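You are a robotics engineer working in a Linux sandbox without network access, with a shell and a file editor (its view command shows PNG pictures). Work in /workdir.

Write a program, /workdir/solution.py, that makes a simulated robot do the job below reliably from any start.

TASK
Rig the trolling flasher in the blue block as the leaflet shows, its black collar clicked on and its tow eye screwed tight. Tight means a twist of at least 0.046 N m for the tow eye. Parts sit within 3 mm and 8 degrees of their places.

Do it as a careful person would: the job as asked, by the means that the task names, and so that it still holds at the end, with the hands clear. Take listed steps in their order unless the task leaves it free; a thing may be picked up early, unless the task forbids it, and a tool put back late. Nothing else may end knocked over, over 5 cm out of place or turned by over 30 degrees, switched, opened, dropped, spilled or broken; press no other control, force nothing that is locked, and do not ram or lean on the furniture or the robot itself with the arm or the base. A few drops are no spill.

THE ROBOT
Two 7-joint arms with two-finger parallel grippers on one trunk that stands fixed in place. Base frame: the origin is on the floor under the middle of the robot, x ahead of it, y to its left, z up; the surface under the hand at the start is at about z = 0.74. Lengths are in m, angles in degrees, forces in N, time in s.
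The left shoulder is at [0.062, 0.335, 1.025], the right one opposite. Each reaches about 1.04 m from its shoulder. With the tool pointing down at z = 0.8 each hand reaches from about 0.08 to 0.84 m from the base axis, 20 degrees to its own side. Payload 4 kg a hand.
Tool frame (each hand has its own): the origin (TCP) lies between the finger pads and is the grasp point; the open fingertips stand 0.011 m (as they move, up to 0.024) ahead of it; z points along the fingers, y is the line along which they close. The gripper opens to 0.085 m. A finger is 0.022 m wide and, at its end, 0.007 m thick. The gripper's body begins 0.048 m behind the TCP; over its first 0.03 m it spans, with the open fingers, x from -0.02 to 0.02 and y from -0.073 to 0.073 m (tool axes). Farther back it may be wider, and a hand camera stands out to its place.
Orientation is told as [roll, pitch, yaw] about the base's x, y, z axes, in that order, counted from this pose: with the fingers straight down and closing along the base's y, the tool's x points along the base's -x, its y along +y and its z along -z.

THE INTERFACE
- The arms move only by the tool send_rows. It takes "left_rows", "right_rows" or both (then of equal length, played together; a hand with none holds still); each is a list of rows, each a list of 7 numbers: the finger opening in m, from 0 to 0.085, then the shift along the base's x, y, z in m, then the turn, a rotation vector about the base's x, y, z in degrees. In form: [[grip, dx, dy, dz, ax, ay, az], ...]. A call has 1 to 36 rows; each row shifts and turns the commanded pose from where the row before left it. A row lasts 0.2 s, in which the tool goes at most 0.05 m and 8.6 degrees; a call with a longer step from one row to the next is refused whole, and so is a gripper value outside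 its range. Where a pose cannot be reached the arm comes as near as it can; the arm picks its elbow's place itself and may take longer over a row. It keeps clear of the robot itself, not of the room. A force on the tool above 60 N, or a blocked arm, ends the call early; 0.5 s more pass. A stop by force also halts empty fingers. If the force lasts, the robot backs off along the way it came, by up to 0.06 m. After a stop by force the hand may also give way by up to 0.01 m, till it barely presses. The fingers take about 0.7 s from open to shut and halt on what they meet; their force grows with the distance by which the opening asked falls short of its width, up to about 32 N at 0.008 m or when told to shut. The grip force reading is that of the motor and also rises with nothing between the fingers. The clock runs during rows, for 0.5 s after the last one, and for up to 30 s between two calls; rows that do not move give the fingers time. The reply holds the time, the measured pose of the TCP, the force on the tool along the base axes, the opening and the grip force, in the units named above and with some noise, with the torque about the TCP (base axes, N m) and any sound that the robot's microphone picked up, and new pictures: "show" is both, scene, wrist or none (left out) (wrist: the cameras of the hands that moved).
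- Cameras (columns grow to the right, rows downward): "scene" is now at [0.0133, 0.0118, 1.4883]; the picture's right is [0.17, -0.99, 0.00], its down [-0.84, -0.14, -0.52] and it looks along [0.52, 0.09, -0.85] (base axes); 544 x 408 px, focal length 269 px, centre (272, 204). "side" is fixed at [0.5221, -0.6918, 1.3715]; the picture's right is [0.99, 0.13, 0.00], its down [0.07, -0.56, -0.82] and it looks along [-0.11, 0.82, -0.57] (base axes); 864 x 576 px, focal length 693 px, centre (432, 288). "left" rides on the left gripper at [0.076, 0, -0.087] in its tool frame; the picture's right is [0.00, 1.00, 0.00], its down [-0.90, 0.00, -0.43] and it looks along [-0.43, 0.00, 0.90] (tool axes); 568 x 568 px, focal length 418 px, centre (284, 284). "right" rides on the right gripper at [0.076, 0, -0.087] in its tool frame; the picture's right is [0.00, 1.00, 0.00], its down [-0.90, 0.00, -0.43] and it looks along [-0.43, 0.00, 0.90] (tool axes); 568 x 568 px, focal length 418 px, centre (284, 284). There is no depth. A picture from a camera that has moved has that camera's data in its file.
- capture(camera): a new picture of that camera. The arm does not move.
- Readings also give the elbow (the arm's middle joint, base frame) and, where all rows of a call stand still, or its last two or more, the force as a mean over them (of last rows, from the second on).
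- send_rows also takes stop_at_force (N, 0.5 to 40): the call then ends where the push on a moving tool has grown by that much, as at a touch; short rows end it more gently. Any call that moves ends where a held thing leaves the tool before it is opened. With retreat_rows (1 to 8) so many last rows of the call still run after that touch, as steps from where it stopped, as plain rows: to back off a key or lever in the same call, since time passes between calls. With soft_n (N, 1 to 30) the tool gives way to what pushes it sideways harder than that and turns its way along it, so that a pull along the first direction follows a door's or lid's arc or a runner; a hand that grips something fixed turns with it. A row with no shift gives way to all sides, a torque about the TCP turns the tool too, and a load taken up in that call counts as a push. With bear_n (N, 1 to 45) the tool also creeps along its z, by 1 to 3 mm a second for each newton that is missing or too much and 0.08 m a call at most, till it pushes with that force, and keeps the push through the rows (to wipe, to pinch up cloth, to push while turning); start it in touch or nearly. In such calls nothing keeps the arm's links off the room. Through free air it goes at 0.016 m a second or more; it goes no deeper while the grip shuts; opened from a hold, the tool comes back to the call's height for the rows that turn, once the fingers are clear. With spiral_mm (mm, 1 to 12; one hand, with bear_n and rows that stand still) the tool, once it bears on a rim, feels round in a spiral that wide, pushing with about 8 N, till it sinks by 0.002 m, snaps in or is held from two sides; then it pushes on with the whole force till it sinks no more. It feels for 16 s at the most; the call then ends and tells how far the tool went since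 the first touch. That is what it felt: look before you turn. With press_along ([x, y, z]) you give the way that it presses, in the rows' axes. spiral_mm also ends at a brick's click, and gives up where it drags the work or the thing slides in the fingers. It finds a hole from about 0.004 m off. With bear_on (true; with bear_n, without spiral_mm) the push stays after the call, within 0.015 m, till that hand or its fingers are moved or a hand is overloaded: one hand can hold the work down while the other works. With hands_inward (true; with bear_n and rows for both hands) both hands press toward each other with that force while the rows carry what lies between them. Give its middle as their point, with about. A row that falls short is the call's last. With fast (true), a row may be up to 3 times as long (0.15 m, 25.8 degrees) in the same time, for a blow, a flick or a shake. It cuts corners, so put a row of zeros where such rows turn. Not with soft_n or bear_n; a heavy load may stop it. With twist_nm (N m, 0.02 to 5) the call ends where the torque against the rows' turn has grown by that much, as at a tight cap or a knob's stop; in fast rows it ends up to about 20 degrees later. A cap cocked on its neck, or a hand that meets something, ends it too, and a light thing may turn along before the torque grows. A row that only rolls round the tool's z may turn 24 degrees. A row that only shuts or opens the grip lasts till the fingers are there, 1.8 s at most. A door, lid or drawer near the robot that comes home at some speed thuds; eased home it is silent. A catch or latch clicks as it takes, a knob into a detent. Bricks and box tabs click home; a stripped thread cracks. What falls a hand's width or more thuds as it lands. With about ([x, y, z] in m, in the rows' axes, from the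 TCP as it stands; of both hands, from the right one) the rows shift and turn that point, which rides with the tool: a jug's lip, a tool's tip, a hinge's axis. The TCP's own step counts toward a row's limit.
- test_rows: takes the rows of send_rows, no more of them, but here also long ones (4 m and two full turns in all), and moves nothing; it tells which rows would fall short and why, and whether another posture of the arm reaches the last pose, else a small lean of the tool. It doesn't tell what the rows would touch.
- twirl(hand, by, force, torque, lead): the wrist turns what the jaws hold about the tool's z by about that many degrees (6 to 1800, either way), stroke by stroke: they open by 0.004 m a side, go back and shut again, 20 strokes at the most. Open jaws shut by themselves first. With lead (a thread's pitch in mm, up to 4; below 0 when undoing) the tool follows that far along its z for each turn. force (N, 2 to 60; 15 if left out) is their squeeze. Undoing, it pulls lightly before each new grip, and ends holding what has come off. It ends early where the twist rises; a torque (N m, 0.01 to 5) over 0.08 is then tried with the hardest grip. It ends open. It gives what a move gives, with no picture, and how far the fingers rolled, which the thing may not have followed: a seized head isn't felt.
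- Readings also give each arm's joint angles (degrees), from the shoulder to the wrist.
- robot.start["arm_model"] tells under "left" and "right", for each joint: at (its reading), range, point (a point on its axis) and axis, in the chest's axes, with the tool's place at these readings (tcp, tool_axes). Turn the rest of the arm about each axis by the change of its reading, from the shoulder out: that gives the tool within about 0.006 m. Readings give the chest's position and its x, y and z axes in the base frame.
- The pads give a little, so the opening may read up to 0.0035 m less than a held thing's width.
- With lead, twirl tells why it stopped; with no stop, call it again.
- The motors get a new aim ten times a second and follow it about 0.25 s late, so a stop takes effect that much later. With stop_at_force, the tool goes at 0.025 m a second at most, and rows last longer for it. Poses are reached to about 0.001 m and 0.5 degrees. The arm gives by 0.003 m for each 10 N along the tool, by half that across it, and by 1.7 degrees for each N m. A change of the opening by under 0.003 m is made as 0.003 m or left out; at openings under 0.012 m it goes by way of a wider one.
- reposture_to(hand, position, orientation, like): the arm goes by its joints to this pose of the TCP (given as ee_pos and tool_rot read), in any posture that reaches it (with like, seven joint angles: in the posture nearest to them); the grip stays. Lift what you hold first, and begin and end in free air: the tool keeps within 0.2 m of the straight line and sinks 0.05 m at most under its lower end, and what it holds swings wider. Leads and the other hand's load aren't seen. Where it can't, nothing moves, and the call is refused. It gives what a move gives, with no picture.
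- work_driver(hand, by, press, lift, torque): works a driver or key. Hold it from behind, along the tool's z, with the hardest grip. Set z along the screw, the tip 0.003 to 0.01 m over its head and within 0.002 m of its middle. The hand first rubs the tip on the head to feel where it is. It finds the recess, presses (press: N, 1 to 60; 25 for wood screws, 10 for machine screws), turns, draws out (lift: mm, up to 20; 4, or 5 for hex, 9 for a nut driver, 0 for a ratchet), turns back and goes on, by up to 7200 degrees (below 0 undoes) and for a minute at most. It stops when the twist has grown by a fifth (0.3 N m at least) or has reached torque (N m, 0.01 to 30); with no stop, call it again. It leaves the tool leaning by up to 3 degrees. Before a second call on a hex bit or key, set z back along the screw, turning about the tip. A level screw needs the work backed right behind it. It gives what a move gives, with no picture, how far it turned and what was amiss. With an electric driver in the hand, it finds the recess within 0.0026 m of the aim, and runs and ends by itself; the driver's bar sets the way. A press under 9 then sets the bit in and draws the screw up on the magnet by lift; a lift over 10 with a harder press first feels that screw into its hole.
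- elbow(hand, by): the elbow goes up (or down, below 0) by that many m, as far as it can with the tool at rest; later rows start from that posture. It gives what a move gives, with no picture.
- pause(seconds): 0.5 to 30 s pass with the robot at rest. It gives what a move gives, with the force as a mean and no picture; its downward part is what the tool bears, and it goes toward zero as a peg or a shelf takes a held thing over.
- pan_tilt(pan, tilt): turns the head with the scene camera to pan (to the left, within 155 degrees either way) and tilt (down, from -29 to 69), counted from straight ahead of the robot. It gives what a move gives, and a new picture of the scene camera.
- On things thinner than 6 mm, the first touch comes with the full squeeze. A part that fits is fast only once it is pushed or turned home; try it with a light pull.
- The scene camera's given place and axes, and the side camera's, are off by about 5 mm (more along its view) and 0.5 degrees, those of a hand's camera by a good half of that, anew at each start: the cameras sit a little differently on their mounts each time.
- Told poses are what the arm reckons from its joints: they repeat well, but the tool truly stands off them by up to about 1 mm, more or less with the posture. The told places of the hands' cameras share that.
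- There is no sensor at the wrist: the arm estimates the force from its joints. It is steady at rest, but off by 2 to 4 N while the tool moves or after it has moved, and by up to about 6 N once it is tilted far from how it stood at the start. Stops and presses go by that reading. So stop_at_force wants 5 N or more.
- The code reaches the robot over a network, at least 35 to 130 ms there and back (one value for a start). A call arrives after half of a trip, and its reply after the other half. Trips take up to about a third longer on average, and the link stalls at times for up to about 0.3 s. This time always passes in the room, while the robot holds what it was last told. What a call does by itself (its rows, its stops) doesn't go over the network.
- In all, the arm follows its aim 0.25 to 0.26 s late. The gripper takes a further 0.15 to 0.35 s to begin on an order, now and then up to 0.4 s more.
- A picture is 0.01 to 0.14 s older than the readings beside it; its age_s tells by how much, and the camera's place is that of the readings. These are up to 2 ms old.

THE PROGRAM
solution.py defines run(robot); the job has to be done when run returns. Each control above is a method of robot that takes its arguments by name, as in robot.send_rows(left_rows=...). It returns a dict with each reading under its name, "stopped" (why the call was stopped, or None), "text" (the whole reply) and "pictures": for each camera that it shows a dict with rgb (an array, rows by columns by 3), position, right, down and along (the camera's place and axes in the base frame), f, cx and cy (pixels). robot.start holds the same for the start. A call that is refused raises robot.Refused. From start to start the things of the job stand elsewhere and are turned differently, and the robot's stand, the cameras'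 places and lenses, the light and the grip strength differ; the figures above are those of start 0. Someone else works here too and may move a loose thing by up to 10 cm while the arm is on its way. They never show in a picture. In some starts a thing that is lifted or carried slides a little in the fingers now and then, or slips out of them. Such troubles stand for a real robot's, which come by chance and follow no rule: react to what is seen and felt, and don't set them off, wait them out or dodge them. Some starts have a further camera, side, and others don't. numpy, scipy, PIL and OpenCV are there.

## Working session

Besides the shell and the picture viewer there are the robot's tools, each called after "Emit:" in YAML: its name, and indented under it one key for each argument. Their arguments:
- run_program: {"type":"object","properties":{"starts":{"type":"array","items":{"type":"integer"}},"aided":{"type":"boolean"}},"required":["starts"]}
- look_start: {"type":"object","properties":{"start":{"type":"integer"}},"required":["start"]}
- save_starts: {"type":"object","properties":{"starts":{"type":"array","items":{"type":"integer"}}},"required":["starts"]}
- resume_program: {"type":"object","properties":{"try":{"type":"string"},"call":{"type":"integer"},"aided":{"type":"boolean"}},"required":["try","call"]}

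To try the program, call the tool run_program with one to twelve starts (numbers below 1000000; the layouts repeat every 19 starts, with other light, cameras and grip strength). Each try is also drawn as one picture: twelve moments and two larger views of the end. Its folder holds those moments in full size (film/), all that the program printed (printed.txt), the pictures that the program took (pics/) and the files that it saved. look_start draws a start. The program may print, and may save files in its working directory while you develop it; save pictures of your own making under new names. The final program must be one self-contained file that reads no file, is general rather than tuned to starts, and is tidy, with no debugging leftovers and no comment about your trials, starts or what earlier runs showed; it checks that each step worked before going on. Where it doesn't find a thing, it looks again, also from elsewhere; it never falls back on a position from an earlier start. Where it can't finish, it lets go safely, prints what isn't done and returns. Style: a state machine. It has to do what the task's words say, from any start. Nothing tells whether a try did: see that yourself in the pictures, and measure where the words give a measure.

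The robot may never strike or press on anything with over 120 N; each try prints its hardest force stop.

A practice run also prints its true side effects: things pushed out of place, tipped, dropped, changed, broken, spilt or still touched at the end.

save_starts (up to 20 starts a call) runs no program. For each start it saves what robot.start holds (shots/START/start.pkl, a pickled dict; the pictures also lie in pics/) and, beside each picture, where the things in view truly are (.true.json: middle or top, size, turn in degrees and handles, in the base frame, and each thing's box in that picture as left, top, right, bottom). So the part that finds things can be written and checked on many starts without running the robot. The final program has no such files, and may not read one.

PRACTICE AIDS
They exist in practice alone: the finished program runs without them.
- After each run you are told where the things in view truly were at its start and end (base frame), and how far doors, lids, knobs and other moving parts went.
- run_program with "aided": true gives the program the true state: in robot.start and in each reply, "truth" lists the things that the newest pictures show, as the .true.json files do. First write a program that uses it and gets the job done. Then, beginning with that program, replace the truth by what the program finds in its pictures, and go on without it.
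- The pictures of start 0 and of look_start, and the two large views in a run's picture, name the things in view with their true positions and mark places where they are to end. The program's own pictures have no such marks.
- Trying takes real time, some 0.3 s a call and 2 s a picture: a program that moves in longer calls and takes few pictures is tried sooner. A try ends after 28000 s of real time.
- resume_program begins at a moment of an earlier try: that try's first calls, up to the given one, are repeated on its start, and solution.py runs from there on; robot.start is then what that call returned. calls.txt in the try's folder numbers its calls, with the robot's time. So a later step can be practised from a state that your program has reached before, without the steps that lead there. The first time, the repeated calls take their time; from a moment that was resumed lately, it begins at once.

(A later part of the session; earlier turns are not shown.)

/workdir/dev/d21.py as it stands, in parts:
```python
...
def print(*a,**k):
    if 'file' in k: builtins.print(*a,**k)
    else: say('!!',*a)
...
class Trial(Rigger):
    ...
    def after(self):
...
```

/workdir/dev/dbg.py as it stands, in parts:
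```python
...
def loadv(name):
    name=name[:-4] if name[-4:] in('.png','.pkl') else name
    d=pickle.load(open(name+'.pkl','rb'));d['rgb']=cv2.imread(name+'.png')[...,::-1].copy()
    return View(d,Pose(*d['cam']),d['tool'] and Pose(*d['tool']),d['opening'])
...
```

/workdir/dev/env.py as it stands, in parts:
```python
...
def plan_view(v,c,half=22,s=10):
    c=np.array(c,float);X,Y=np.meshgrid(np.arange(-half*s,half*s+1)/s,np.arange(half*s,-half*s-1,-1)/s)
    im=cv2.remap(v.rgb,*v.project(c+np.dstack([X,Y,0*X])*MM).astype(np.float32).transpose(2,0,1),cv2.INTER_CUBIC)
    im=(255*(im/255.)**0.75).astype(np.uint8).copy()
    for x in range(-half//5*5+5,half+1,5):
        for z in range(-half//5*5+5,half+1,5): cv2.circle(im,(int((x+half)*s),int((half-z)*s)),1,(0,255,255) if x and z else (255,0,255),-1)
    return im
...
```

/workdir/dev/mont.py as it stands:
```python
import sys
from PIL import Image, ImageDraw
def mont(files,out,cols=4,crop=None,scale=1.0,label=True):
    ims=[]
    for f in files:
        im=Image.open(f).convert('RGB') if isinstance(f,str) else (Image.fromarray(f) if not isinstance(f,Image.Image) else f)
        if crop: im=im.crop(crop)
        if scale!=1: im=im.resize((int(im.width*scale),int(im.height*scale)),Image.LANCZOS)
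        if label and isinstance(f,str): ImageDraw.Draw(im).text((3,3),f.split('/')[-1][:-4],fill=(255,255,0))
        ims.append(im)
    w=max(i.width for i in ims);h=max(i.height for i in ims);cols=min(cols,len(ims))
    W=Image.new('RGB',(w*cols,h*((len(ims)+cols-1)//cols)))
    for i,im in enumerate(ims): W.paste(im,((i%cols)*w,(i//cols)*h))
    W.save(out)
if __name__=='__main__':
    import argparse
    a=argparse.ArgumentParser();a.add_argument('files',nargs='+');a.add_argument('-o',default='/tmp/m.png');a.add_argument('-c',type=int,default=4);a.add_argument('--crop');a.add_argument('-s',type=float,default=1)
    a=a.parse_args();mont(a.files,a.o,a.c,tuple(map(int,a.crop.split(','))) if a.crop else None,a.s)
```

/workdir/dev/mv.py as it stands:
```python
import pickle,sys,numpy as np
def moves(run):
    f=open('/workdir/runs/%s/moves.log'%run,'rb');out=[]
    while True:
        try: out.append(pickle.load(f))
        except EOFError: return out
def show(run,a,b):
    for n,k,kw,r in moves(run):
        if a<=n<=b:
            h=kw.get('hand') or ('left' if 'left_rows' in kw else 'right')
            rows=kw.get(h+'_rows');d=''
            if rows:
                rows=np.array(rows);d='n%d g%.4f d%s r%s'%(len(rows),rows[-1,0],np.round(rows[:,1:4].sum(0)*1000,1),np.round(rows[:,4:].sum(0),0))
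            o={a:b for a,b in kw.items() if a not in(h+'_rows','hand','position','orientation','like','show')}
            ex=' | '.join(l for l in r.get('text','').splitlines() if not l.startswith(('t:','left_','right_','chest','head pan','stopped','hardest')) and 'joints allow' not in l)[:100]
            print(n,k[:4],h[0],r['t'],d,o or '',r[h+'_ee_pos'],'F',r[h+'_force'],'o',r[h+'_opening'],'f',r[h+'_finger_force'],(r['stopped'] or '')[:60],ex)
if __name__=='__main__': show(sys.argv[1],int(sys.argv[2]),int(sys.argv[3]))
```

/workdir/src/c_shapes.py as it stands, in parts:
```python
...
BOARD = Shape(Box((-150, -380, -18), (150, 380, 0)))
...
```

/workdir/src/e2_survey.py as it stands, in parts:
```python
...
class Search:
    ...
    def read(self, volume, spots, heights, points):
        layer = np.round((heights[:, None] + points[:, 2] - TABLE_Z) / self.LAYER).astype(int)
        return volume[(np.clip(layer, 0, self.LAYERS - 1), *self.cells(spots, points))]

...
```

Emit:
run_program:
  starts: [43,44,46,48,49,51,53,56]
  aided: true

```text
start 43: the program ran to its end; ended at 345 s after 146 calls; force stops 0; side effects: none; picture: runs/021_start43/film.png
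truly, at the start (base frame, m): keel weight middle [0.357, 0.166, 0.766], turned 32.0 degrees; star bush middle [0.396, 0.415, 0.767], turned -178.0 degrees; disc star middle [0.49, 0.35, 0.779], turned -90.0 degrees; red rig bead middle [0.289, -0.028, 0.763], turned -124.0 degrees; leaf carrier middle [0.553, 0.188, 0.775], turned -16.0 degrees; core tube middle [0.525, -0.065, 0.783], turned -90.0 degrees; rotor leaf middle [0.511, -0.125, 0.804], turned 0.0 degrees; rotor leaf middle [0.511, -0.17, 0.804], turned 0.0 degrees; rotor leaf middle [0.511, -0.215, 0.804], turned 0.0 degrees; rotor leaf middle [0.511, -0.26, 0.804], turned 0.0 degrees; leaf hood middle [0.311, -0.226, 0.767], turned -122.0 degrees; red rig bead middle [0.472, -0.175, 0.763], turned 83.0 degrees; nose cone middle [0.34, -0.16, 0.766], turned -90.0 degrees; green rig bead middle [0.542, -0.023, 0.763], turned 5.0 degrees; flasher shaft middle [0.4, 0.074, 0.772], turned 0.0 degrees; star collar middle [0.333, 0.29, 0.762], turned 21.0 degrees
truly, at the end (base frame, m): keel weight middle [0.357, 0.166, 0.766], turned 32.0 degrees; green rig bead middle [0.29, 0.337, 0.763], turned 68.0 degrees; star bush middle [0.396, 0.415, 0.767], turned -178.0 degrees; disc star middle [0.487, 0.228, 0.759], turned -106.0 degrees; red rig bead middle [0.289, -0.028, 0.763], turned -124.0 degrees; leaf carrier middle [0.553, 0.188, 0.775], turned -16.0 degrees; core tube middle [0.545, -0.039, 0.763], turned -84.0 degrees; rotor leaf middle [0.452, -0.098, 0.76], turned -62.0 degrees; rotor leaf middle [0.509, -0.103, 0.765], turned -102.0 degrees; rotor leaf middle [0.473, -0.021, 0.759], turned 68.0 degrees; rotor leaf middle [0.474, -0.121, 0.762], turned 121.0 degrees; leaf hood middle [0.312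, -0.226, 0.767], turned -118.0 degrees; red rig bead middle [0.472, -0.175, 0.763], turned 83.0 degrees; nose cone middle [0.491, -0.05, 0.765], turned -137.0 degrees; green rig bead middle [0.547, -0.011, 0.763], turned 1.0 degrees; flasher shaft middle [0.413, 0.063, 0.772], turned -180.0 degrees

start 44: the program ran to its end; ended at 429 s after 182 calls; force stops 0; side effects: none; picture: runs/021_start44/film.png
truly, at the start (base frame, m): keel weight middle [0.447, 0.09, 0.766], turned 5.0 degrees; green rig bead middle [0.305, 0.14, 0.763], turned -51.0 degrees; star bush middle [0.352, 0.157, 0.767], turned 86.0 degrees; disc star middle [0.49, 0.25, 0.779], turned -90.0 degrees; red rig bead middle [0.289, 0.004, 0.763], turned -118.0 degrees; leaf carrier middle [0.546, 0.124, 0.775], turned -80.0 degrees; core tube middle [0.525, -0.165, 0.783], turned -90.0 degrees; rotor leaf middle [0.511, -0.225, 0.804], turned 0.0 degrees; rotor leaf middle [0.511, -0.27, 0.804], turned 0.0 degrees; rotor leaf middle [0.511, -0.315, 0.804], turned 0.0 degrees; rotor leaf middle [0.511, -0.36, 0.804], turned 0.0 degrees; leaf hood middle [0.275, -0.277, 0.763], turned 1.0 degrees; red rig bead middle [0.437, -0.136, 0.763], turned -171.0 degrees; nose cone middle [0.34, -0.26, 0.766], turned -90.0 degrees; green rig bead middle [0.495, 0.032, 0.763], turned -90.0 degrees; flasher shaft middle [0.4, -0.026, 0.772], turned 0.0 degrees
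truly, at the end (base frame, m): keel weight middle [0.447, 0.09, 0.766], turned 5.0 degrees; green rig bead middle [0.305, 0.14, 0.763], turned -51.0 degrees; star bush middle [0.352, 0.157, 0.767], turned 86.0 degrees; disc star middle [0.495, 0.258, 0.782], turned -88.0 degrees; red rig bead middle [0.289, 0.004, 0.763], turned -118.0 degrees; leaf carrier middle [0.546, 0.124, 0.775], turned -80.0 degrees; core tube middle [0.494, -0.159, 0.763], turned -44.0 degrees; rotor leaf middle [0.453, -0.147, 0.759], turned -57.0 degrees; rotor leaf middle [0.365, 0.0, 0.759], turned -151.0 degrees; rotor leaf middle [0.38, -0.228, 0.759], turned -118.0 degrees; rotor leaf middle [0.456, -0.335, 0.759], turned -67.0 degrees; leaf hood middle [0.358, -0.06, 0.767], turned -92.0 degrees; red rig bead middle [0.435, -0.134, 0.763], turned -170.0 degrees; nose cone middle [0.416, -0.132, 0.766], turned -75.0 degrees; green rig bead middle [0.495, 0.032, 0.763], turned -90.0 degrees; flasher shaft middle [0.454, -0.049, 0.784], turned -1.0 degrees

start 46: the program ran to its end; ended at 368 s after 161 calls; force stops 0; side effects: fl bush is still touched; picture: runs/021_start46/film.png
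truly, at the start (base frame, m): keel weight middle [0.356, 0.228, 0.766], turned 151.0 degrees; green rig bead middle [0.495, 0.001, 0.763], turned 25.0 degrees; star bush middle [0.283, 0.054, 0.767], turned 145.0 degrees; disc star middle [0.44, 0.2, 0.779], turned -90.0 degrees; red rig bead middle [0.257, -0.14, 0.763], turned 46.0 degrees; leaf carrier middle [0.455, 0.065, 0.775], turned -90.0 degrees; core tube middle [0.475, -0.215, 0.783], turned -90.0 degrees; rotor leaf middle [0.461, -0.275, 0.804], turned 0.0 degrees; rotor leaf middle [0.461, -0.32, 0.804], turned 0.0 degrees; rotor leaf middle [0.461, -0.365, 0.804], turned 0.0 degrees; rotor leaf middle [0.461, -0.41, 0.804], turned 0.0 degrees; leaf hood middle [0.287, -0.434, 0.767], turned -166.0 degrees; red rig bead middle [0.41, -0.356, 0.763], turned -23.0 degrees; nose cone middle [0.29, -0.31, 0.766], turned -90.0 degrees; green rig bead middle [0.531, -0.224, 0.763], turned 67.0 degrees; flasher shaft middle [0.35, -0.076, 0.772], turned 0.0 degrees
truly, at the end (base frame, m): keel weight middle [0.356, 0.228, 0.766], turned 151.0 degrees; green rig bead middle [0.495, 0.001, 0.763], turned 25.0 degrees; star bush middle [0.046, 0.203, 0.753], turned 4.0 degrees; disc star middle [0.396, 0.075, 0.769], turned -81.0 degrees; red rig bead middle [0.257, -0.14, 0.763], turned 46.0 degrees; leaf carrier middle [0.449, 0.026, 0.775], turned -91.0 degrees; core tube middle [0.491, -0.169, 0.763], turned 39.0 degrees; rotor leaf middle [0.293, -0.159, 0.759], turned -88.0 degrees; rotor leaf middle [0.372, -0.282, 0.759], turned 19.0 degrees; rotor leaf middle [0.43, -0.204, 0.759], turned -68.0 degrees; rotor leaf middle [0.396, -0.175, 0.759], turned 76.0 degrees; leaf hood middle [0.287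, -0.434, 0.767], turned -166.0 degrees; red rig bead middle [0.41, -0.356, 0.763], turned -23.0 degrees; nose cone middle [0.29, -0.31, 0.766], turned -90.0 degrees; green rig bead middle [0.531, -0.224, 0.763], turned 67.0 degrees; flasher shaft middle [0.373, -0.096, 0.762], turned 176.0 degrees

start 48: the program ran to its end; ended at 336 s after 157 calls; force stops 0; side effects: none; picture: runs/021_start48/film.png
truly, at the start (base frame, m): keel weight middle [0.38, 0.381, 0.766], turned -37.0 degrees; green rig bead middle [0.514, 0.17, 0.763], turned -171.0 degrees; star bush middle [0.552, 0.419, 0.767], turned 96.0 degrees; disc star middle [0.54, 0.35, 0.779], turned -90.0 degrees; red rig bead middle [0.42, 0.215, 0.763], turned -175.0 degrees; leaf carrier middle [0.598, 0.176, 0.775], turned -120.0 degrees; core tube middle [0.575, -0.065, 0.783], turned -90.0 degrees; rotor leaf middle [0.561, -0.125, 0.804], turned 0.0 degrees; rotor leaf middle [0.561, -0.17, 0.804], turned 0.0 degrees; rotor leaf middle [0.561, -0.215, 0.804], turned 0.0 degrees; rotor leaf middle [0.561, -0.26, 0.804], turned 0.0 degrees; leaf hood middle [0.481, -0.262, 0.767], turned 57.0 degrees; red rig bead middle [0.475, -0.142, 0.763], turned 171.0 degrees; nose cone middle [0.39, -0.16, 0.766], turned -90.0 degrees; green rig bead middle [0.371, 0.109, 0.763], turned 71.0 degrees; flasher shaft middle [0.45, 0.074, 0.772], turned 0.0 degrees
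truly, at the end (base frame, m): keel weight middle [0.388, 0.38, 0.766], turned -36.0 degrees; green rig bead middle [0.526, 0.171, 0.763], turned -170.0 degrees; star bush middle [0.56, 0.421, 0.767], turned 97.0 degrees; disc star middle [0.551, 0.263, 0.759], turned -88.0 degrees; red rig bead middle [0.431, 0.214, 0.763], turned -174.0 degrees; leaf carrier middle [0.61, 0.179, 0.775], turned -119.0 degrees; core tube middle [0.591, -0.023, 0.763], turned -142.0 degrees; rotor leaf middle [0.441, -0.07, 0.76], turned 75.0 degrees; rotor leaf middle [0.511, -0.017, 0.759], turned -107.0 degrees; rotor leaf middle [0.459, -0.086, 0.759], turned -108.0 degrees; rotor leaf middle [0.533, -0.227, 0.759], turned -134.0 degrees; leaf hood middle [0.52, -0.151, 0.772], turned 55.0 degrees; red rig bead middle [0.492, -0.141, 0.763], turned 172.0 degrees; nose cone middle [0.443, -0.141, 0.766], turned -108.0 degrees; green rig bead middle [0.384, 0.108, 0.763], turned 72.0 degrees; flasher shaft middle [0.487, 0.035, 0.762], turned -174.0 degrees

start 49: the program ran to its end; ended at 337 s after 148 calls; force stops 0; side effects: none; picture: runs/021_start49/film.png
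truly, at the start (base frame, m): keel weight middle [0.472, 0.139, 0.766], turned -98.0 degrees; green rig bead middle [0.435, 0.232, 0.763], turned -30.0 degrees; star bush middle [0.472, 0.072, 0.767], turned 102.0 degrees; disc star middle [0.54, 0.2, 0.779], turned -90.0 degrees; red rig bead middle [0.341, 0.012, 0.763], turned -132.0 degrees; leaf carrier middle [0.317, -0.078, 0.768], turned -48.0 degrees; core tube middle [0.575, -0.215, 0.783], turned -90.0 degrees; rotor leaf middle [0.561, -0.275, 0.804], turned 0.0 degrees; rotor leaf middle [0.561, -0.32, 0.804], turned 0.0 degrees; rotor leaf middle [0.561, -0.365, 0.804], turned 0.0 degrees; rotor leaf middle [0.561, -0.41, 0.804], turned 0.0 degrees; leaf hood middle [0.469, -0.372, 0.767], turned -37.0 degrees; red rig bead middle [0.539, -0.211, 0.763], turned 55.0 degrees; nose cone middle [0.39, -0.31, 0.766], turned -90.0 degrees; green rig bead middle [0.455, -0.291, 0.763], turned -14.0 degrees; flasher shaft middle [0.45, -0.076, 0.772], turned 0.0 degrees
truly, at the end (base frame, m): keel weight middle [0.472, 0.139, 0.766], turned -98.0 degrees; green rig bead middle [0.435, 0.232, 0.763], turned -30.0 degrees; star bush middle [0.472, 0.072, 0.767], turned 102.0 degrees; disc star middle [0.534, 0.042, 0.759], turned -90.0 degrees; red rig bead middle [0.341, 0.012, 0.763], turned -132.0 degrees; leaf carrier middle [0.4, -0.094, 0.775], turned -52.0 degrees; core tube middle [0.571, -0.185, 0.783], turned -32.0 degrees; rotor leaf middle [0.467, -0.254, 0.759], turned 68.0 degrees; rotor leaf middle [0.47, -0.325, 0.759], turned 93.0 degrees; rotor leaf middle [0.526, -0.295, 0.773], turned -1.0 degrees; rotor leaf middle [0.468, -0.176, 0.759], turned -116.0 degrees; leaf hood middle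 [0.496, -0.261, 0.768], turned -46.0 degrees; red rig bead middle [0.539, -0.211, 0.763], turned 55.0 degrees; nose cone middle [0.39, -0.31, 0.766], turned -90.0 degrees; green rig bead middle [0.455, -0.291, 0.763], turned -14.0 degrees; flasher shaft middle [0.472, -0.096, 0.762], turned -6.0 degrees

start 51: the program ran to its end; ended at 401 s after 166 calls; force stops 0; side effects: none; picture: runs/021_start51/film.png
truly, at the start (base frame, m): keel weight middle [0.241, -0.06, 0.766], turned 90.0 degrees; green rig bead middle [0.354, 0.208, 0.763], turned -58.0 degrees; star bush middle [0.317, 0.305, 0.767], turned -23.0 degrees; disc star middle [0.44, 0.25, 0.779], turned -90.0 degrees; red rig bead middle [0.279, 0.257, 0.763], turned -71.0 degrees; leaf carrier middle [0.424, 0.107, 0.775], turned -170.0 degrees; core tube middle [0.475, -0.165, 0.783], turned -90.0 degrees; rotor leaf middle [0.461, -0.225, 0.804], turned 0.0 degrees; rotor leaf middle [0.461, -0.27, 0.804], turned 0.0 degrees; rotor leaf middle [0.461, -0.315, 0.804], turned 0.0 degrees; rotor leaf middle [0.461, -0.36, 0.804], turned 0.0 degrees; leaf hood middle [0.378, -0.38, 0.767], turned 101.0 degrees; red rig bead middle [0.522, -0.12, 0.763], turned -64.0 degrees; nose cone middle [0.29, -0.26, 0.765], turned -90.0 degrees; green rig bead middle [0.503, -0.076, 0.763], turned 164.0 degrees; flasher shaft middle [0.35, -0.026, 0.772], turned 0.0 degrees
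truly, at the end (base frame, m): keel weight middle [0.241, -0.06, 0.766], turned 90.0 degrees; green rig bead middle [0.354, 0.208, 0.763], turned -58.0 degrees; star bush middle [0.317, 0.305, 0.767], turned -23.0 degrees; disc star middle [0.438, 0.202, 0.759], turned -90.0 degrees; red rig bead middle [0.279, 0.257, 0.763], turned -71.0 degrees; leaf carrier middle [0.436, 0.059, 0.779], turned -167.0 degrees; core tube middle [0.489, -0.102, 0.763], turned -89.0 degrees; rotor leaf middle [0.338, -0.04, 0.759], turned -83.0 degrees; rotor leaf middle [0.306, -0.119, 0.759], turned -84.0 degrees; rotor leaf middle [0.429, -0.108, 0.773], turned -179.0 degrees; rotor leaf middle [0.402, -0.155, 0.759], turned -78.0 degrees; leaf hood middle [0.376, -0.377, 0.767], turned 97.0 degrees; red rig bead middle [0.522, -0.12, 0.763], turned -64.0 degrees; nose cone middle [0.29, -0.26, 0.766], turned -90.0 degrees; green rig bead middle [0.503, -0.076, 0.763], turned 164.0 degrees; flasher shaft middle [0.373, -0.055, 0.762], turned 1.0 degrees

start 53: the program ran to its end; ended at 361 s after 165 calls; force stops 0; side effects: none; picture: runs/021_start53/film.png
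truly, at the start (base frame, m): keel weight middle [0.416, 0.287, 0.766], turned -103.0 degrees; green rig bead middle [0.39, 0.156, 0.763], turned 115.0 degrees; star bush middle [0.49, 0.182, 0.767], turned 59.0 degrees; disc star middle [0.59, 0.2, 0.779], turned -90.0 degrees; red rig bead middle [0.499, 0.073, 0.763], turned 25.0 degrees; leaf carrier middle [0.591, 0.023, 0.775], turned -177.0 degrees; core tube middle [0.625, -0.215, 0.783], turned -90.0 degrees; rotor leaf middle [0.611, -0.275, 0.804], turned 0.0 degrees; rotor leaf middle [0.611, -0.32, 0.804], turned 0.0 degrees; rotor leaf middle [0.611, -0.365, 0.804], turned 0.0 degrees; rotor leaf middle [0.611, -0.41, 0.804], turned 0.0 degrees; leaf hood middle [0.405, -0.151, 0.767], turned 51.0 degrees; red rig bead middle [0.513, -0.311, 0.763], turned 116.0 degrees; nose cone middle [0.44, -0.31, 0.766], turned -90.0 degrees; green rig bead middle [0.663, -0.173, 0.763], turned -137.0 degrees; flasher shaft middle [0.5, -0.076, 0.772], turned 0.0 degrees
truly, at the end (base frame, m): keel weight middle [0.416, 0.287, 0.766], turned -103.0 degrees; green rig bead middle [0.39, 0.156, 0.763], turned 115.0 degrees; star bush middle [0.534, 0.065, 0.767], turned 59.0 degrees; disc star middle [0.584, 0.074, 0.759], turned -95.0 degrees; red rig bead middle [0.499, 0.073, 0.763], turned 25.0 degrees; leaf carrier middle [0.58, 0.01, 0.779], turned -175.0 degrees; core tube middle [0.663, -0.197, 0.763], turned 95.0 degrees; rotor leaf middle [0.457, -0.118, 0.76], turned 85.0 degrees; rotor leaf middle [0.551, -0.229, 0.759], turned -31.0 degrees; rotor leaf middle [0.472, -0.119, 0.759], turned -25.0 degrees; rotor leaf middle [0.606, -0.228, 0.759], turned -129.0 degrees; leaf hood middle [0.405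, -0.151, 0.767], turned 51.0 degrees; red rig bead middle [0.513, -0.311, 0.763], turned 116.0 degrees; nose cone middle [0.44, -0.31, 0.766], turned -90.0 degrees; green rig bead middle [0.663, -0.173, 0.763], turned -137.0 degrees; flasher shaft middle [0.559, -0.109, 0.784], turned 8.0 degrees

start 56: the program ran to its end; ended at 347 s after 147 calls; force stops 0; side effects: none; picture: runs/021_start56/film.png
truly, at the start (base frame, m): keel weight middle [0.317, 0.431, 0.766], turned -28.0 degrees; green rig bead middle [0.294, 0.319, 0.763], turned 123.0 degrees; star bush middle [0.348, 0.219, 0.767], turned 19.0 degrees; disc star middle [0.49, 0.35, 0.779], turned -90.0 degrees; red rig bead middle [0.388, 0.353, 0.763], turned -158.0 degrees; leaf carrier middle [0.542, 0.227, 0.775], turned -117.0 degrees; core tube middle [0.525, -0.065, 0.783], turned -90.0 degrees; rotor leaf middle [0.511, -0.125, 0.804], turned 0.0 degrees; rotor leaf middle [0.511, -0.17, 0.804], turned 0.0 degrees; rotor leaf middle [0.511, -0.215, 0.804], turned 0.0 degrees; rotor leaf middle [0.511, -0.26, 0.804], turned 0.0 degrees; leaf hood middle [0.312, -0.271, 0.767], turned 89.0 degrees; red rig bead middle [0.412, -0.063, 0.763], turned -78.0 degrees; nose cone middle [0.34, -0.16, 0.766], turned -90.0 degrees; green rig bead middle [0.471, -0.092, 0.763], turned -45.0 degrees; flasher shaft middle [0.4, 0.074, 0.772], turned 0.0 degrees
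truly, at the end (base frame, m): keel weight middle [0.317, 0.431, 0.766], turned -28.0 degrees; green rig bead middle [0.294, 0.319, 0.763], turned 123.0 degrees; star bush middle [0.348, 0.219, 0.767], turned 19.0 degrees; disc star middle [0.493, 0.299, 0.759], turned -79.0 degrees; red rig bead middle [0.388, 0.353, 0.763], turned -158.0 degrees; leaf carrier middle [0.544, 0.223, 0.775], turned -119.0 degrees; core tube middle [0.516, -0.037, 0.783], turned -87.0 degrees; rotor leaf middle [0.356, 0.083, 0.759], turned 32.0 degrees; rotor leaf middle [0.348, 0.019, 0.773], turned 10.0 degrees; rotor leaf middle [0.324, -0.008, 0.759], turned -62.0 degrees; rotor leaf middle [0.438, -0.077, 0.759], turned -77.0 degrees; leaf hood middle [0.312, -0.271, 0.767], turned 89.0 degrees; red rig bead middle [0.412, -0.063, 0.763], turned -78.0 degrees; nose cone middle [0.436, -0.02, 0.765], turned -92.0 degrees; green rig bead middle [0.471, -0.092, 0.763], turned -45.0 degrees; flasher shaft middle [0.435, 0.038, 0.772], turned -173.0 degrees
```

```bash
cd /workdir; for d in runs/021_start*; do echo "-- $d"; grep -E "FLAT|closed|lifted|slid \[|!!|Trace|Error" $d/log.txt | cut -c1-170; done
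```

```text
-- runs/021_start43
    FLAT 3 touch r t 336.7 [ 0.4134 -0.0966  0.7844] [-64   0] F [0.9, -0.8, 0.9] o 0.0247 [0.4 0.4 2.6] stopped in row 11 (right hand): the forc 
    slid [ 0.04  0.   -0.  ] r t 340.1 [ 0.4538 -0.0963  0.7841] [-64   0] F [-2.4, -0.7, 6.6] o 0.0252 [40.8  0.7  2.3]  
FLATRES 3 [0.413, -0.097, 0.76] -64.0 ([0.452, -0.098, 0.76], -62.0, 88)
-- runs/021_start44
    FLAT 0 touch r t 364.3 [ 0.364  -0.001   0.7805] [-61   0] F [0.7, -0.2, 3.0] o 0.0367 [ 0.   0.  -0.3] stopped in row 13 (right hand): the forc 
    closed r t 366.2 [ 0.3636 -0.001   0.7825] [-61   0] F [-1.6, -1.2, 4.1] o 0.0 [-0.4  0.   1.7]  
    lifted r t 367.3 [ 0.364  -0.0012  0.7939] [-61   0] F [0.9, -0.5, -1.0] o 0.0 [ 0.  -0.2 13.1] stopped in row 4 (right hand): the held  
FLATRES 0 [0.364, -0.001, 0.759] -151.0 ([0.365, 0.0, 0.759], -151.0, 90)
    FLAT 1 touch r t 399.9 [ 0.3898 -0.2299  0.7822] [161  40] F [-0.8, 1.5, 3.4] o 0.036 [-0.1  0.1 -0.4] stopped in row 13 (right hand): the forc 
    closed r t 402.0 [ 0.3904 -0.2299  0.7838] [161  40] F [1.8, 1.6, 4.8] o 0.0 [0.5 0.1 1.2]  
    lifted r t 402.9 [ 0.3903 -0.2303  0.7939] [161  40] F [0.2, 0.8, -1.1] o 0.0 [ 0.4 -0.3 11.3] stopped in row 3 (right hand): the held  
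FLATRES 1 [0.384, -0.228, 0.759] -109.0 ([0.38, -0.228, 0.759], -118.0, 90)
    FLAT 2 touch r t 420.7 [ 0.4543 -0.3299  0.7808] [22  0] F [0.9, -0.6, 1.7] o 0.036 [ 0.3  0.1 -0. ] stopped in row 13 (right hand): the forc 
    closed r t 424.6 [ 0.4555 -0.3288  0.7825] [22  0] F [-0.8, 0.3, 11.9] o 0.0 [1.5 1.2 1.7]  
    lifted r t 425.6 [ 0.4539 -0.3303  0.7901] [22  0] F [-0.7, 0.3, -0.7] o 0.0 [-0.1 -0.3  9.3] stopped in row 4 (right hand): the held  
FLATRES 2 [0.454, -0.33, 0.759] -68.0 ([0.456, -0.335, 0.759], -67.0, 90)
-- runs/021_start46
    FLAT 3 touch r t 344.5 [ 0.3335 -0.2816  0.7839] [19  0] F [-1.7, 1.0, -1.4] o 0.0248 [0.5 0.4 2.1] stopped in row 11 (right hand): the forc 
    slid [ 0.04  0.   -0.  ] r t 347.9 [ 0.3725 -0.2819  0.7837] [19  0] F [-2.2, 1.9, 6.6] o 0.0248 [39.5  0.1  1.9]  
FLATRES 3 [0.333, -0.282, 0.759] 19.0 ([0.372, -0.282, 0.759], 19.0, 90)
    FLAT 0 touch r t 360.7 [ 0.4265 -0.193   0.7832] [22  0] F [-0.3, 1.1, -0.4] o 0.036 [0.5 0.  2.4] stopped in row 10 (right hand): the forc 
    closed r t 362.6 [ 0.4266 -0.1927  0.7842] [22  0] F [-0.6, 2.1, 1.8] o 0.0 [0.6 0.3 3.4]  
    lifted r t 363.8 [ 0.4261 -0.1931  0.7926] [22  0] F [-1.8, 2.0, -1.3] o 0.0 [ 0.1 -0.1 11.8] stopped in row 3 (right hand): the held  
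FLATRES 0 [0.426, -0.193, 0.759] -68.0 ([0.43, -0.204, 0.759], -68.0, 90)
-- runs/021_start48
    FLAT 3 touch r t 306.6 [ 0.4824 -0.0159  0.7831] [71  0] F [-1.2, 1.4, 0.4] o 0.0253 [0.4 0.1 1.3] stopped in row 13 (right hand): the forc 
    slid [ 0.04  0.   -0.  ] r t 310.5 [ 0.5149 -0.0158  0.7831] [71 -1] F [-12.4, -2.0, 7.8] o 0.0268 [32.9  0.2  1.3]  
FLATRES 3 [0.482, -0.016, 0.759] -109.0 ([0.511, -0.017, 0.759], -107.0, 90)
    FLAT 0 touch r t 328.8 [ 0.4473 -0.0785  0.7827] [-9  0] F [-1.6, 0.5, 1.7] o 0.0363 [0.3 0.5 1.9] stopped in row 11 (right hand): the forc 
    closed r t 330.9 [ 0.4471 -0.0797  0.784 ] [-9  0] F [-0.4, 1.6, 5.0] o 0.0 [ 0.1 -0.7  3.2]  
    lifted r t 331.9 [ 0.4465 -0.079   0.794 ] [-9  0] F [-0.5, 0.7, 0.3] o 0.0 [-0.5  0.  13.2] stopped in row 3 (right hand): the held  
FLATRES 0 [0.447, -0.079, 0.759] -99.0 ([0.441, -0.07, 0.76], 75.0, 90)
-- runs/021_start49
    FLAT 3 touch r t 329.9 [ 0.4937 -0.1748  0.7836] [65  0] F [-0.4, -0.1, 1.7] o 0.0251 [-0.3  0.2  1.8] stopped in row 11 (right hand): the forc 
    slid [-0.04  0.   -0.  ] r t 333.3 [ 0.4566 -0.1749  0.7832] [65  0] F [4.8, 0.2, 5.4] o 0.0259 [-37.4   0.1   1.4]  
FLATRES 3 [0.494, -0.175, 0.759] -115.0 ([0.468, -0.176, 0.759], -116.0, 90)
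-- runs/021_start51
    FLAT 3 touch r t 372.4 [ 0.3041 -0.0396  0.7828] [-83   0] F [-2.3, 1.1, 1.6] o 0.0252 [0.1 0.4 1. ] stopped in row 13 (right hand): the forc 
    slid [ 0.04 -0.   -0.  ] r t 375.8 [ 0.3429 -0.0393  0.7828] [-83   0] F [-5.4, 1.5, 7.2] o 0.0256 [38.9  0.7  1. ]  
FLATRES 3 [0.304, -0.04, 0.759] -83.0 ([0.338, -0.04, 0.759], -83.0, 90)
    FLAT 0 touch r t 393.7 [ 0.3074 -0.1228  0.7809] [5 0] F [-1.5, 0.4, 0.9] o 0.0363 [0.4 0.2 0.1] stopped in row 13 (right hand): the forc 
    closed r t 395.7 [ 0.3073 -0.1234  0.7828] [5 0] F [-2.3, -0.1, 7.6] o 0.0 [ 0.3 -0.4  2. ]  
    lifted r t 396.6 [ 0.3069 -0.1234  0.7929] [5 0] F [-1.7, 2.4, -0.2] o 0.0 [-0.1 -0.4 12.1] stopped in row 3 (right hand): the held  
FLATRES 0 [0.307, -0.123, 0.759] -85.0 ([0.306, -0.119, 0.759], -84.0, 90)
-- runs/021_start53
    FLAT 3 touch r t 330.0 [ 0.5118 -0.2298  0.7826] [-30   0] F [-0.3, 1.3, 1.5] o 0.0252 [0.8 0.2 0.8] stopped in row 13 (right hand): the forc 
    slid [ 0.04  0.   -0.  ] r t 333.3 [ 0.5516 -0.2295  0.7824] [-30   0] F [-2.6, 1.3, 6.5] o 0.0255 [40.6  0.5  0.6]  
FLATRES 3 [0.511, -0.23, 0.759] -30.0 ([0.551, -0.229, 0.759], -31.0, 90)
    FLAT 1 touch r t 352.8 [ 0.6008 -0.2231  0.7909] [-39  40] F [-3.4, 0.1, 0.3] o 0.0364 [-0.3  1.   8.3] stopped in row 6 (right hand): the force 
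    closed r t 355.0 [ 0.6009 -0.2248  0.7904] [-39  40] F [0.1, 0.7, -1.4] o 0.0 [-0.2 -0.7  7.8]  
    lifted r t 357.3 [ 0.6015 -0.2245  0.8211] [-39  40] F [-1.8, -0.6, -2.9] o 0.0 [ 0.4 -0.4 38.5]  
FLATRES 1 [0.606, -0.228, 0.759] -129.0 ([0.606, -0.228, 0.759], -129.0, 90)
-- runs/021_start56
    FLAT 1 touch r t 338.2 [0.3312 0.015  0.7826] [-170   40] F [-0.1, 1.3, 1.4] o 0.0365 [ 0.1 -0.1  0. ] stopped in row 13 (right hand): the forc 
    closed r t 340.4 [0.3309 0.0163 0.7846] [-170   40] F [-0.6, 2.0, 3.4] o 0.0008 [-0.2  1.2  2. ]  
    lifted r t 342.7 [0.3308 0.015  0.8131] [-170   40] F [0.1, 1.1, 0.9] o 0.0013 [-0.3 -0.1 30.5]  
FLATRES 1 [0.325, 0.014, 0.759] -80.0 ([0.324, -0.008, 0.759], -62.0, 90)
```

```bash
cd /workdir && for d in runs/021_start*; do echo "-- $d"; grep -E "^AFTER" $d/log.txt | grep -vE "bead|keel" | awk '{$1="";print}' | grep -vE " 0$|^ rotor leaf.*0.759\].* (90|89)$" | tr '\n' ';' ; echo; done; grep DROP runs/021_start46/log.txt
```

```text
-- runs/021_start43
 core tube [0.545, -0.039, 0.763] -84.0 90; rotor leaf [0.413, -0.097, 0.76] -64.0 89; rotor leaf [0.47, -0.104, 0.762] -103.0 85; rotor leaf [0.467, -0.12, 0.761] 121.0 87; flasher shaft [0.413, 0.063, 0.772] -180.0 90;
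-- runs/021_start44
 disc star [0.495, 0.258, 0.782] -88.0 24; core tube [0.494, -0.159, 0.763] -44.0 90; flasher shaft [0.454, -0.049, 0.784] -1.0 90;
-- runs/021_start46
 star bush [0.046, 0.203, 0.753] 4.0 90; disc star [0.396, 0.075, 0.769] -81.0 10; core tube [0.491, -0.169, 0.763] 39.0 90; flasher shaft [0.373, -0.096, 0.762] 176.0 91;
-- runs/021_start48
 core tube [0.576, -0.025, 0.763] -143.0 90; rotor leaf [0.424, -0.059, 0.773] 5.0 84; leaf hood [0.503, -0.152, 0.772] 54.0 10; flasher shaft [0.487, 0.038, 0.769] 1.0 90;
-- runs/021_start49
 rotor leaf [0.526, -0.295, 0.773] -1.0 84; leaf hood [0.496, -0.261, 0.768] -46.0 1; flasher shaft [0.47, -0.096, 0.762] 0.0 91;
-- runs/021_start51
 leaf carrier [0.436, 0.059, 0.779] -167.0 7; core tube [0.489, -0.102, 0.763] -89.0 90; rotor leaf [0.429, -0.108, 0.773] -179.0 96; flasher shaft [0.373, -0.055, 0.762] 1.0 91;
-- runs/021_start53
 leaf carrier [0.58, 0.01, 0.779] -175.0 7; core tube [0.663, -0.197, 0.763] 95.0 90; rotor leaf [0.457, -0.118, 0.76] 85.0 88; flasher shaft [0.554, -0.109, 0.784] -1.0 90;
-- runs/021_start56
 rotor leaf [0.36, 0.032, 0.773] -180.0 96; flasher shaft [0.435, 0.038, 0.772] -173.0 87;
DROP leaf 0.09 [ 0.3469 -0.2393  0.8961]
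DROP leaf 0.09 [ 0.3604 -0.214   0.8944]
DROP leaf 0.045 [ 0.3194 -0.2371  0.8499]
DROP leaf 0.045 [ 0.3459 -0.1612  0.8495]
DROP core tube 0.22 [ 0.4504 -0.145   1.006 ]
DROP star bush 0.22 [ 0.3859 -0.0496  0.9889]
DROP leaf carrier 0.08 [0.4471 0.0309 0.8561]
DROP disc star 0.15 [0.4334 0.0553 0.926 ]
DROP shaft 0.045 [ 0.3689 -0.0946  0.8184]
```

```bash
cd /workdir
cat dev/tr.py; cat > /tmp/a.py <<'E'
import sys,re,glob,pickle,numpy as np
sys.path.insert(0,'/workdir/dev')
from mv import moves
for d in sorted(glob.glob('/workdir/runs/0[12][90]_start*')):
    if '010_' in d: continue
    M=moves(d.split('/')[-1]);shut=None
    for i,(n,k,kw,r) in enumerate(M):
        h=kw.get('hand') or ('left' if 'left_rows' in kw else 'right')
        rows=kw.get(h+'_rows')
        if rows and rows[-1][0]==0 and (i==0 or M[i-1][3][h+'_finger_force']<5) and r[h+'_finger_force']>10: shut=(r['t'],np.array(r[h+'_ee_pos']),r[h+'_opening'])
        if r['stopped'] and 'left the tool' in r['stopped'] and shut:
            print(d[-11:],n,k,'dt %.1f'%(r['t']-shut[0]),'moved',np.round(np.array(r[h+'_ee_pos'])-shut[1],3),'w',shut[2],r[h+'_ee_pos'])
E
python3 /tmp/a.py
```

```text
import pickle,sys
def truths(run):
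    f=open('/workdir/runs/%s/truth.log'%run,'rb');out=[]
    while True:
        try: out.append(pickle.load(f))
        except EOFError: return out
if __name__=='__main__':
    last={}
    for n,t,tr in truths(sys.argv[1]):
        if len(sys.argv)>3 and not int(sys.argv[3])<=n<=int(sys.argv[4]): continue
        for x in tr:
            if sys.argv[2] in x['name']:
                s=str({k:v for k,v in x.items() if k in('name','centre','top','tilt','yaw')})
                if s not in last: print(n,t,s)
                last[s]=1
019_start19 98 reposture_to dt 3.5 moved [ 0.012 -0.044  0.077] w 0.0173 [0.4681, 0.2439, 0.8597]
019_start19 240 send_rows dt 27.6 moved [-0.014 -0.291  0.07 ] w 0.0608 [0.5258, 0.0664, 0.8613]
019_start19 368 reposture_to dt 5.7 moved [ 0.002 -0.002  0.251] w 0.0108 [0.5651, -0.0665, 1.035]
019_start20 216 reposture_to dt 10.4 moved [-0.135 -0.043  0.068] w 0.0609 [0.4056, 0.2656, 0.8599]
019_start22 565 reposture_to dt 3.7 moved [ 0.    -0.001  0.112] w 0.0127 [0.3522, 0.2071, 0.8946]
019_start25 114 reposture_to dt 15.9 moved [-0.057 -0.251  0.16 ] w 0.0172 [0.3574, -0.1075, 0.942]
019_start27 259 send_rows dt 4.0 moved [ 0.001 -0.001  0.178] w 0.0125 [0.4831, 0.0005, 0.9613]
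019_start27 550 reposture_to dt 5.5 moved [0.002 0.04  0.202] w 0.0013 [0.4638, -0.2807, 1.0546]
019_start28 431 send_rows dt 2.9 moved [-0.001 -0.001  0.056] w 0.0012 [0.6098, -0.3614, 0.9079]
019_start30 125 send_rows dt 1.2 moved [-0.    -0.001  0.044] w 0.0608 [0.5327, 0.1992, 0.835]
020_start32 75 reposture_to dt 12.0 moved [0.067 0.104 0.053] w 0.0173 [0.311, 0.0478, 0.8367]
020_start32 335 send_rows dt 1.2 moved [ 0.    -0.     0.046] w 0.0014 [0.4618, -0.2706, 0.8986]
```

```bash
cd /workdir && cat > /tmp/a.py <<'E'
exec(open('/workdir/dev/env.py').read())
ims=[]
for s,ks in ((48,(1,4,5)),(49,(2,5,6)),(44,(1,4,5)),(51,(1,3,4))):
    for k in ks: ims.append(loadv('/workdir/runs/021_start%d/s%d'%(s,k)).rgb)
mont([cv2.resize(i,(480,480),interpolation=cv2.INTER_AREA) for i in ims],'/tmp/m.png',4)
E
python3 /tmp/a.py; ls runs/021_start*/flat*_a.png
```

```text
runs/021_start43/flat3_0_a.png
runs/021_start44/flat0_1_a.png
runs/021_start44/flat1_2_a.png
runs/021_start44/flat2_3_a.png
runs/021_start46/flat0_2_a.png
runs/021_start46/flat3_1_a.png
runs/021_start48/flat0_1_a.png
runs/021_start48/flat3_0_a.png
runs/021_start49/flat3_2_a.png
runs/021_start51/flat0_1_a.png
runs/021_start51/flat3_0_a.png
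runs/021_start53/flat1_2_a.png
runs/021_start53/flat3_0_a.png
runs/021_start56/flat1_1_a.png
```

View /tmp/m.png

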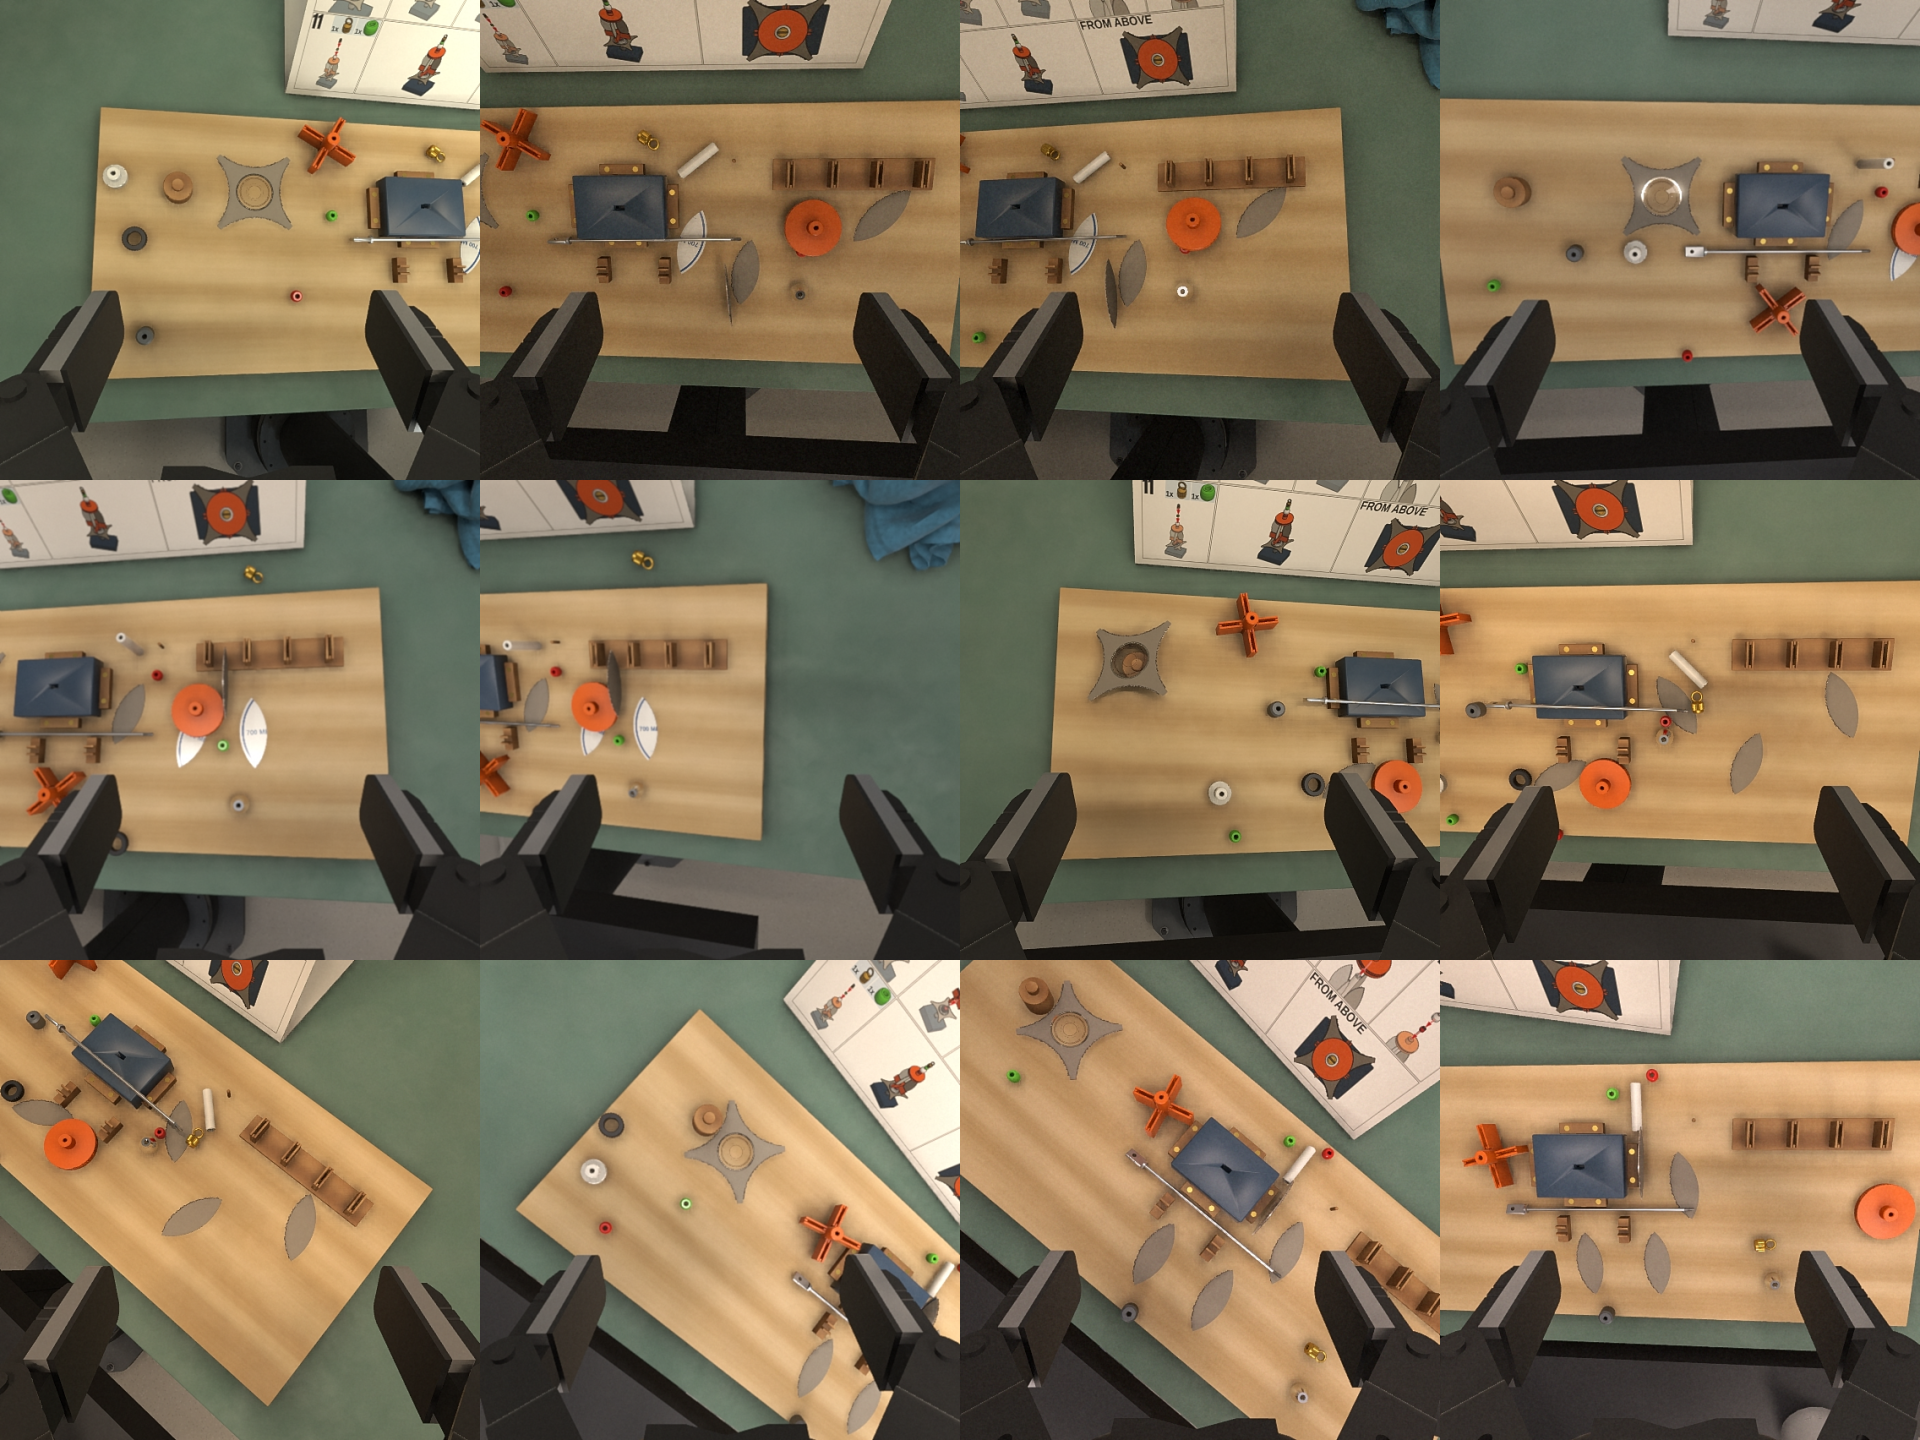

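```bash
cd /workdir && cat > /tmp/a.py <<'E'
exec(open('/workdir/dev/env.py').read())
import re
ims=[]
for f in sorted(glob.glob('/workdir/runs/021_start*/flat*_a.png'))[:12]:
    v=loadv(f);c=v.tool.p*[1,1,0]+[0,0,.759]
    ims.append(cv2.resize(plan_view(v,c,half=48,s=5),(480,480)))
mont(ims,'/tmp/m.png',4)
E
python3 /tmp/a.py; ls runs/019_start28/*located_leaf.png runs/020_start32/*located_leaf.png| head -20
```

```text
runs/019_start28/v113a_located_leaf.png
runs/019_start28/v113b_located_leaf.png
runs/019_start28/v118a_located_leaf.png
runs/019_start28/v118b_located_leaf.png
runs/019_start28/v123a_located_leaf.png
runs/019_start28/v123b_located_leaf.png
runs/019_start28/v131a_located_leaf.png
runs/019_start28/v131b_located_leaf.png
runs/019_start28/v136a_located_leaf.png
runs/019_start28/v136b_located_leaf.png
runs/019_start28/v144a_located_leaf.png
runs/019_start28/v144b_located_leaf.png
runs/020_start32/v122a_located_leaf.png
runs/020_start32/v122b_located_leaf.png
runs/020_start32/v123a_located_leaf.png
runs/020_start32/v123b_located_leaf.png
```

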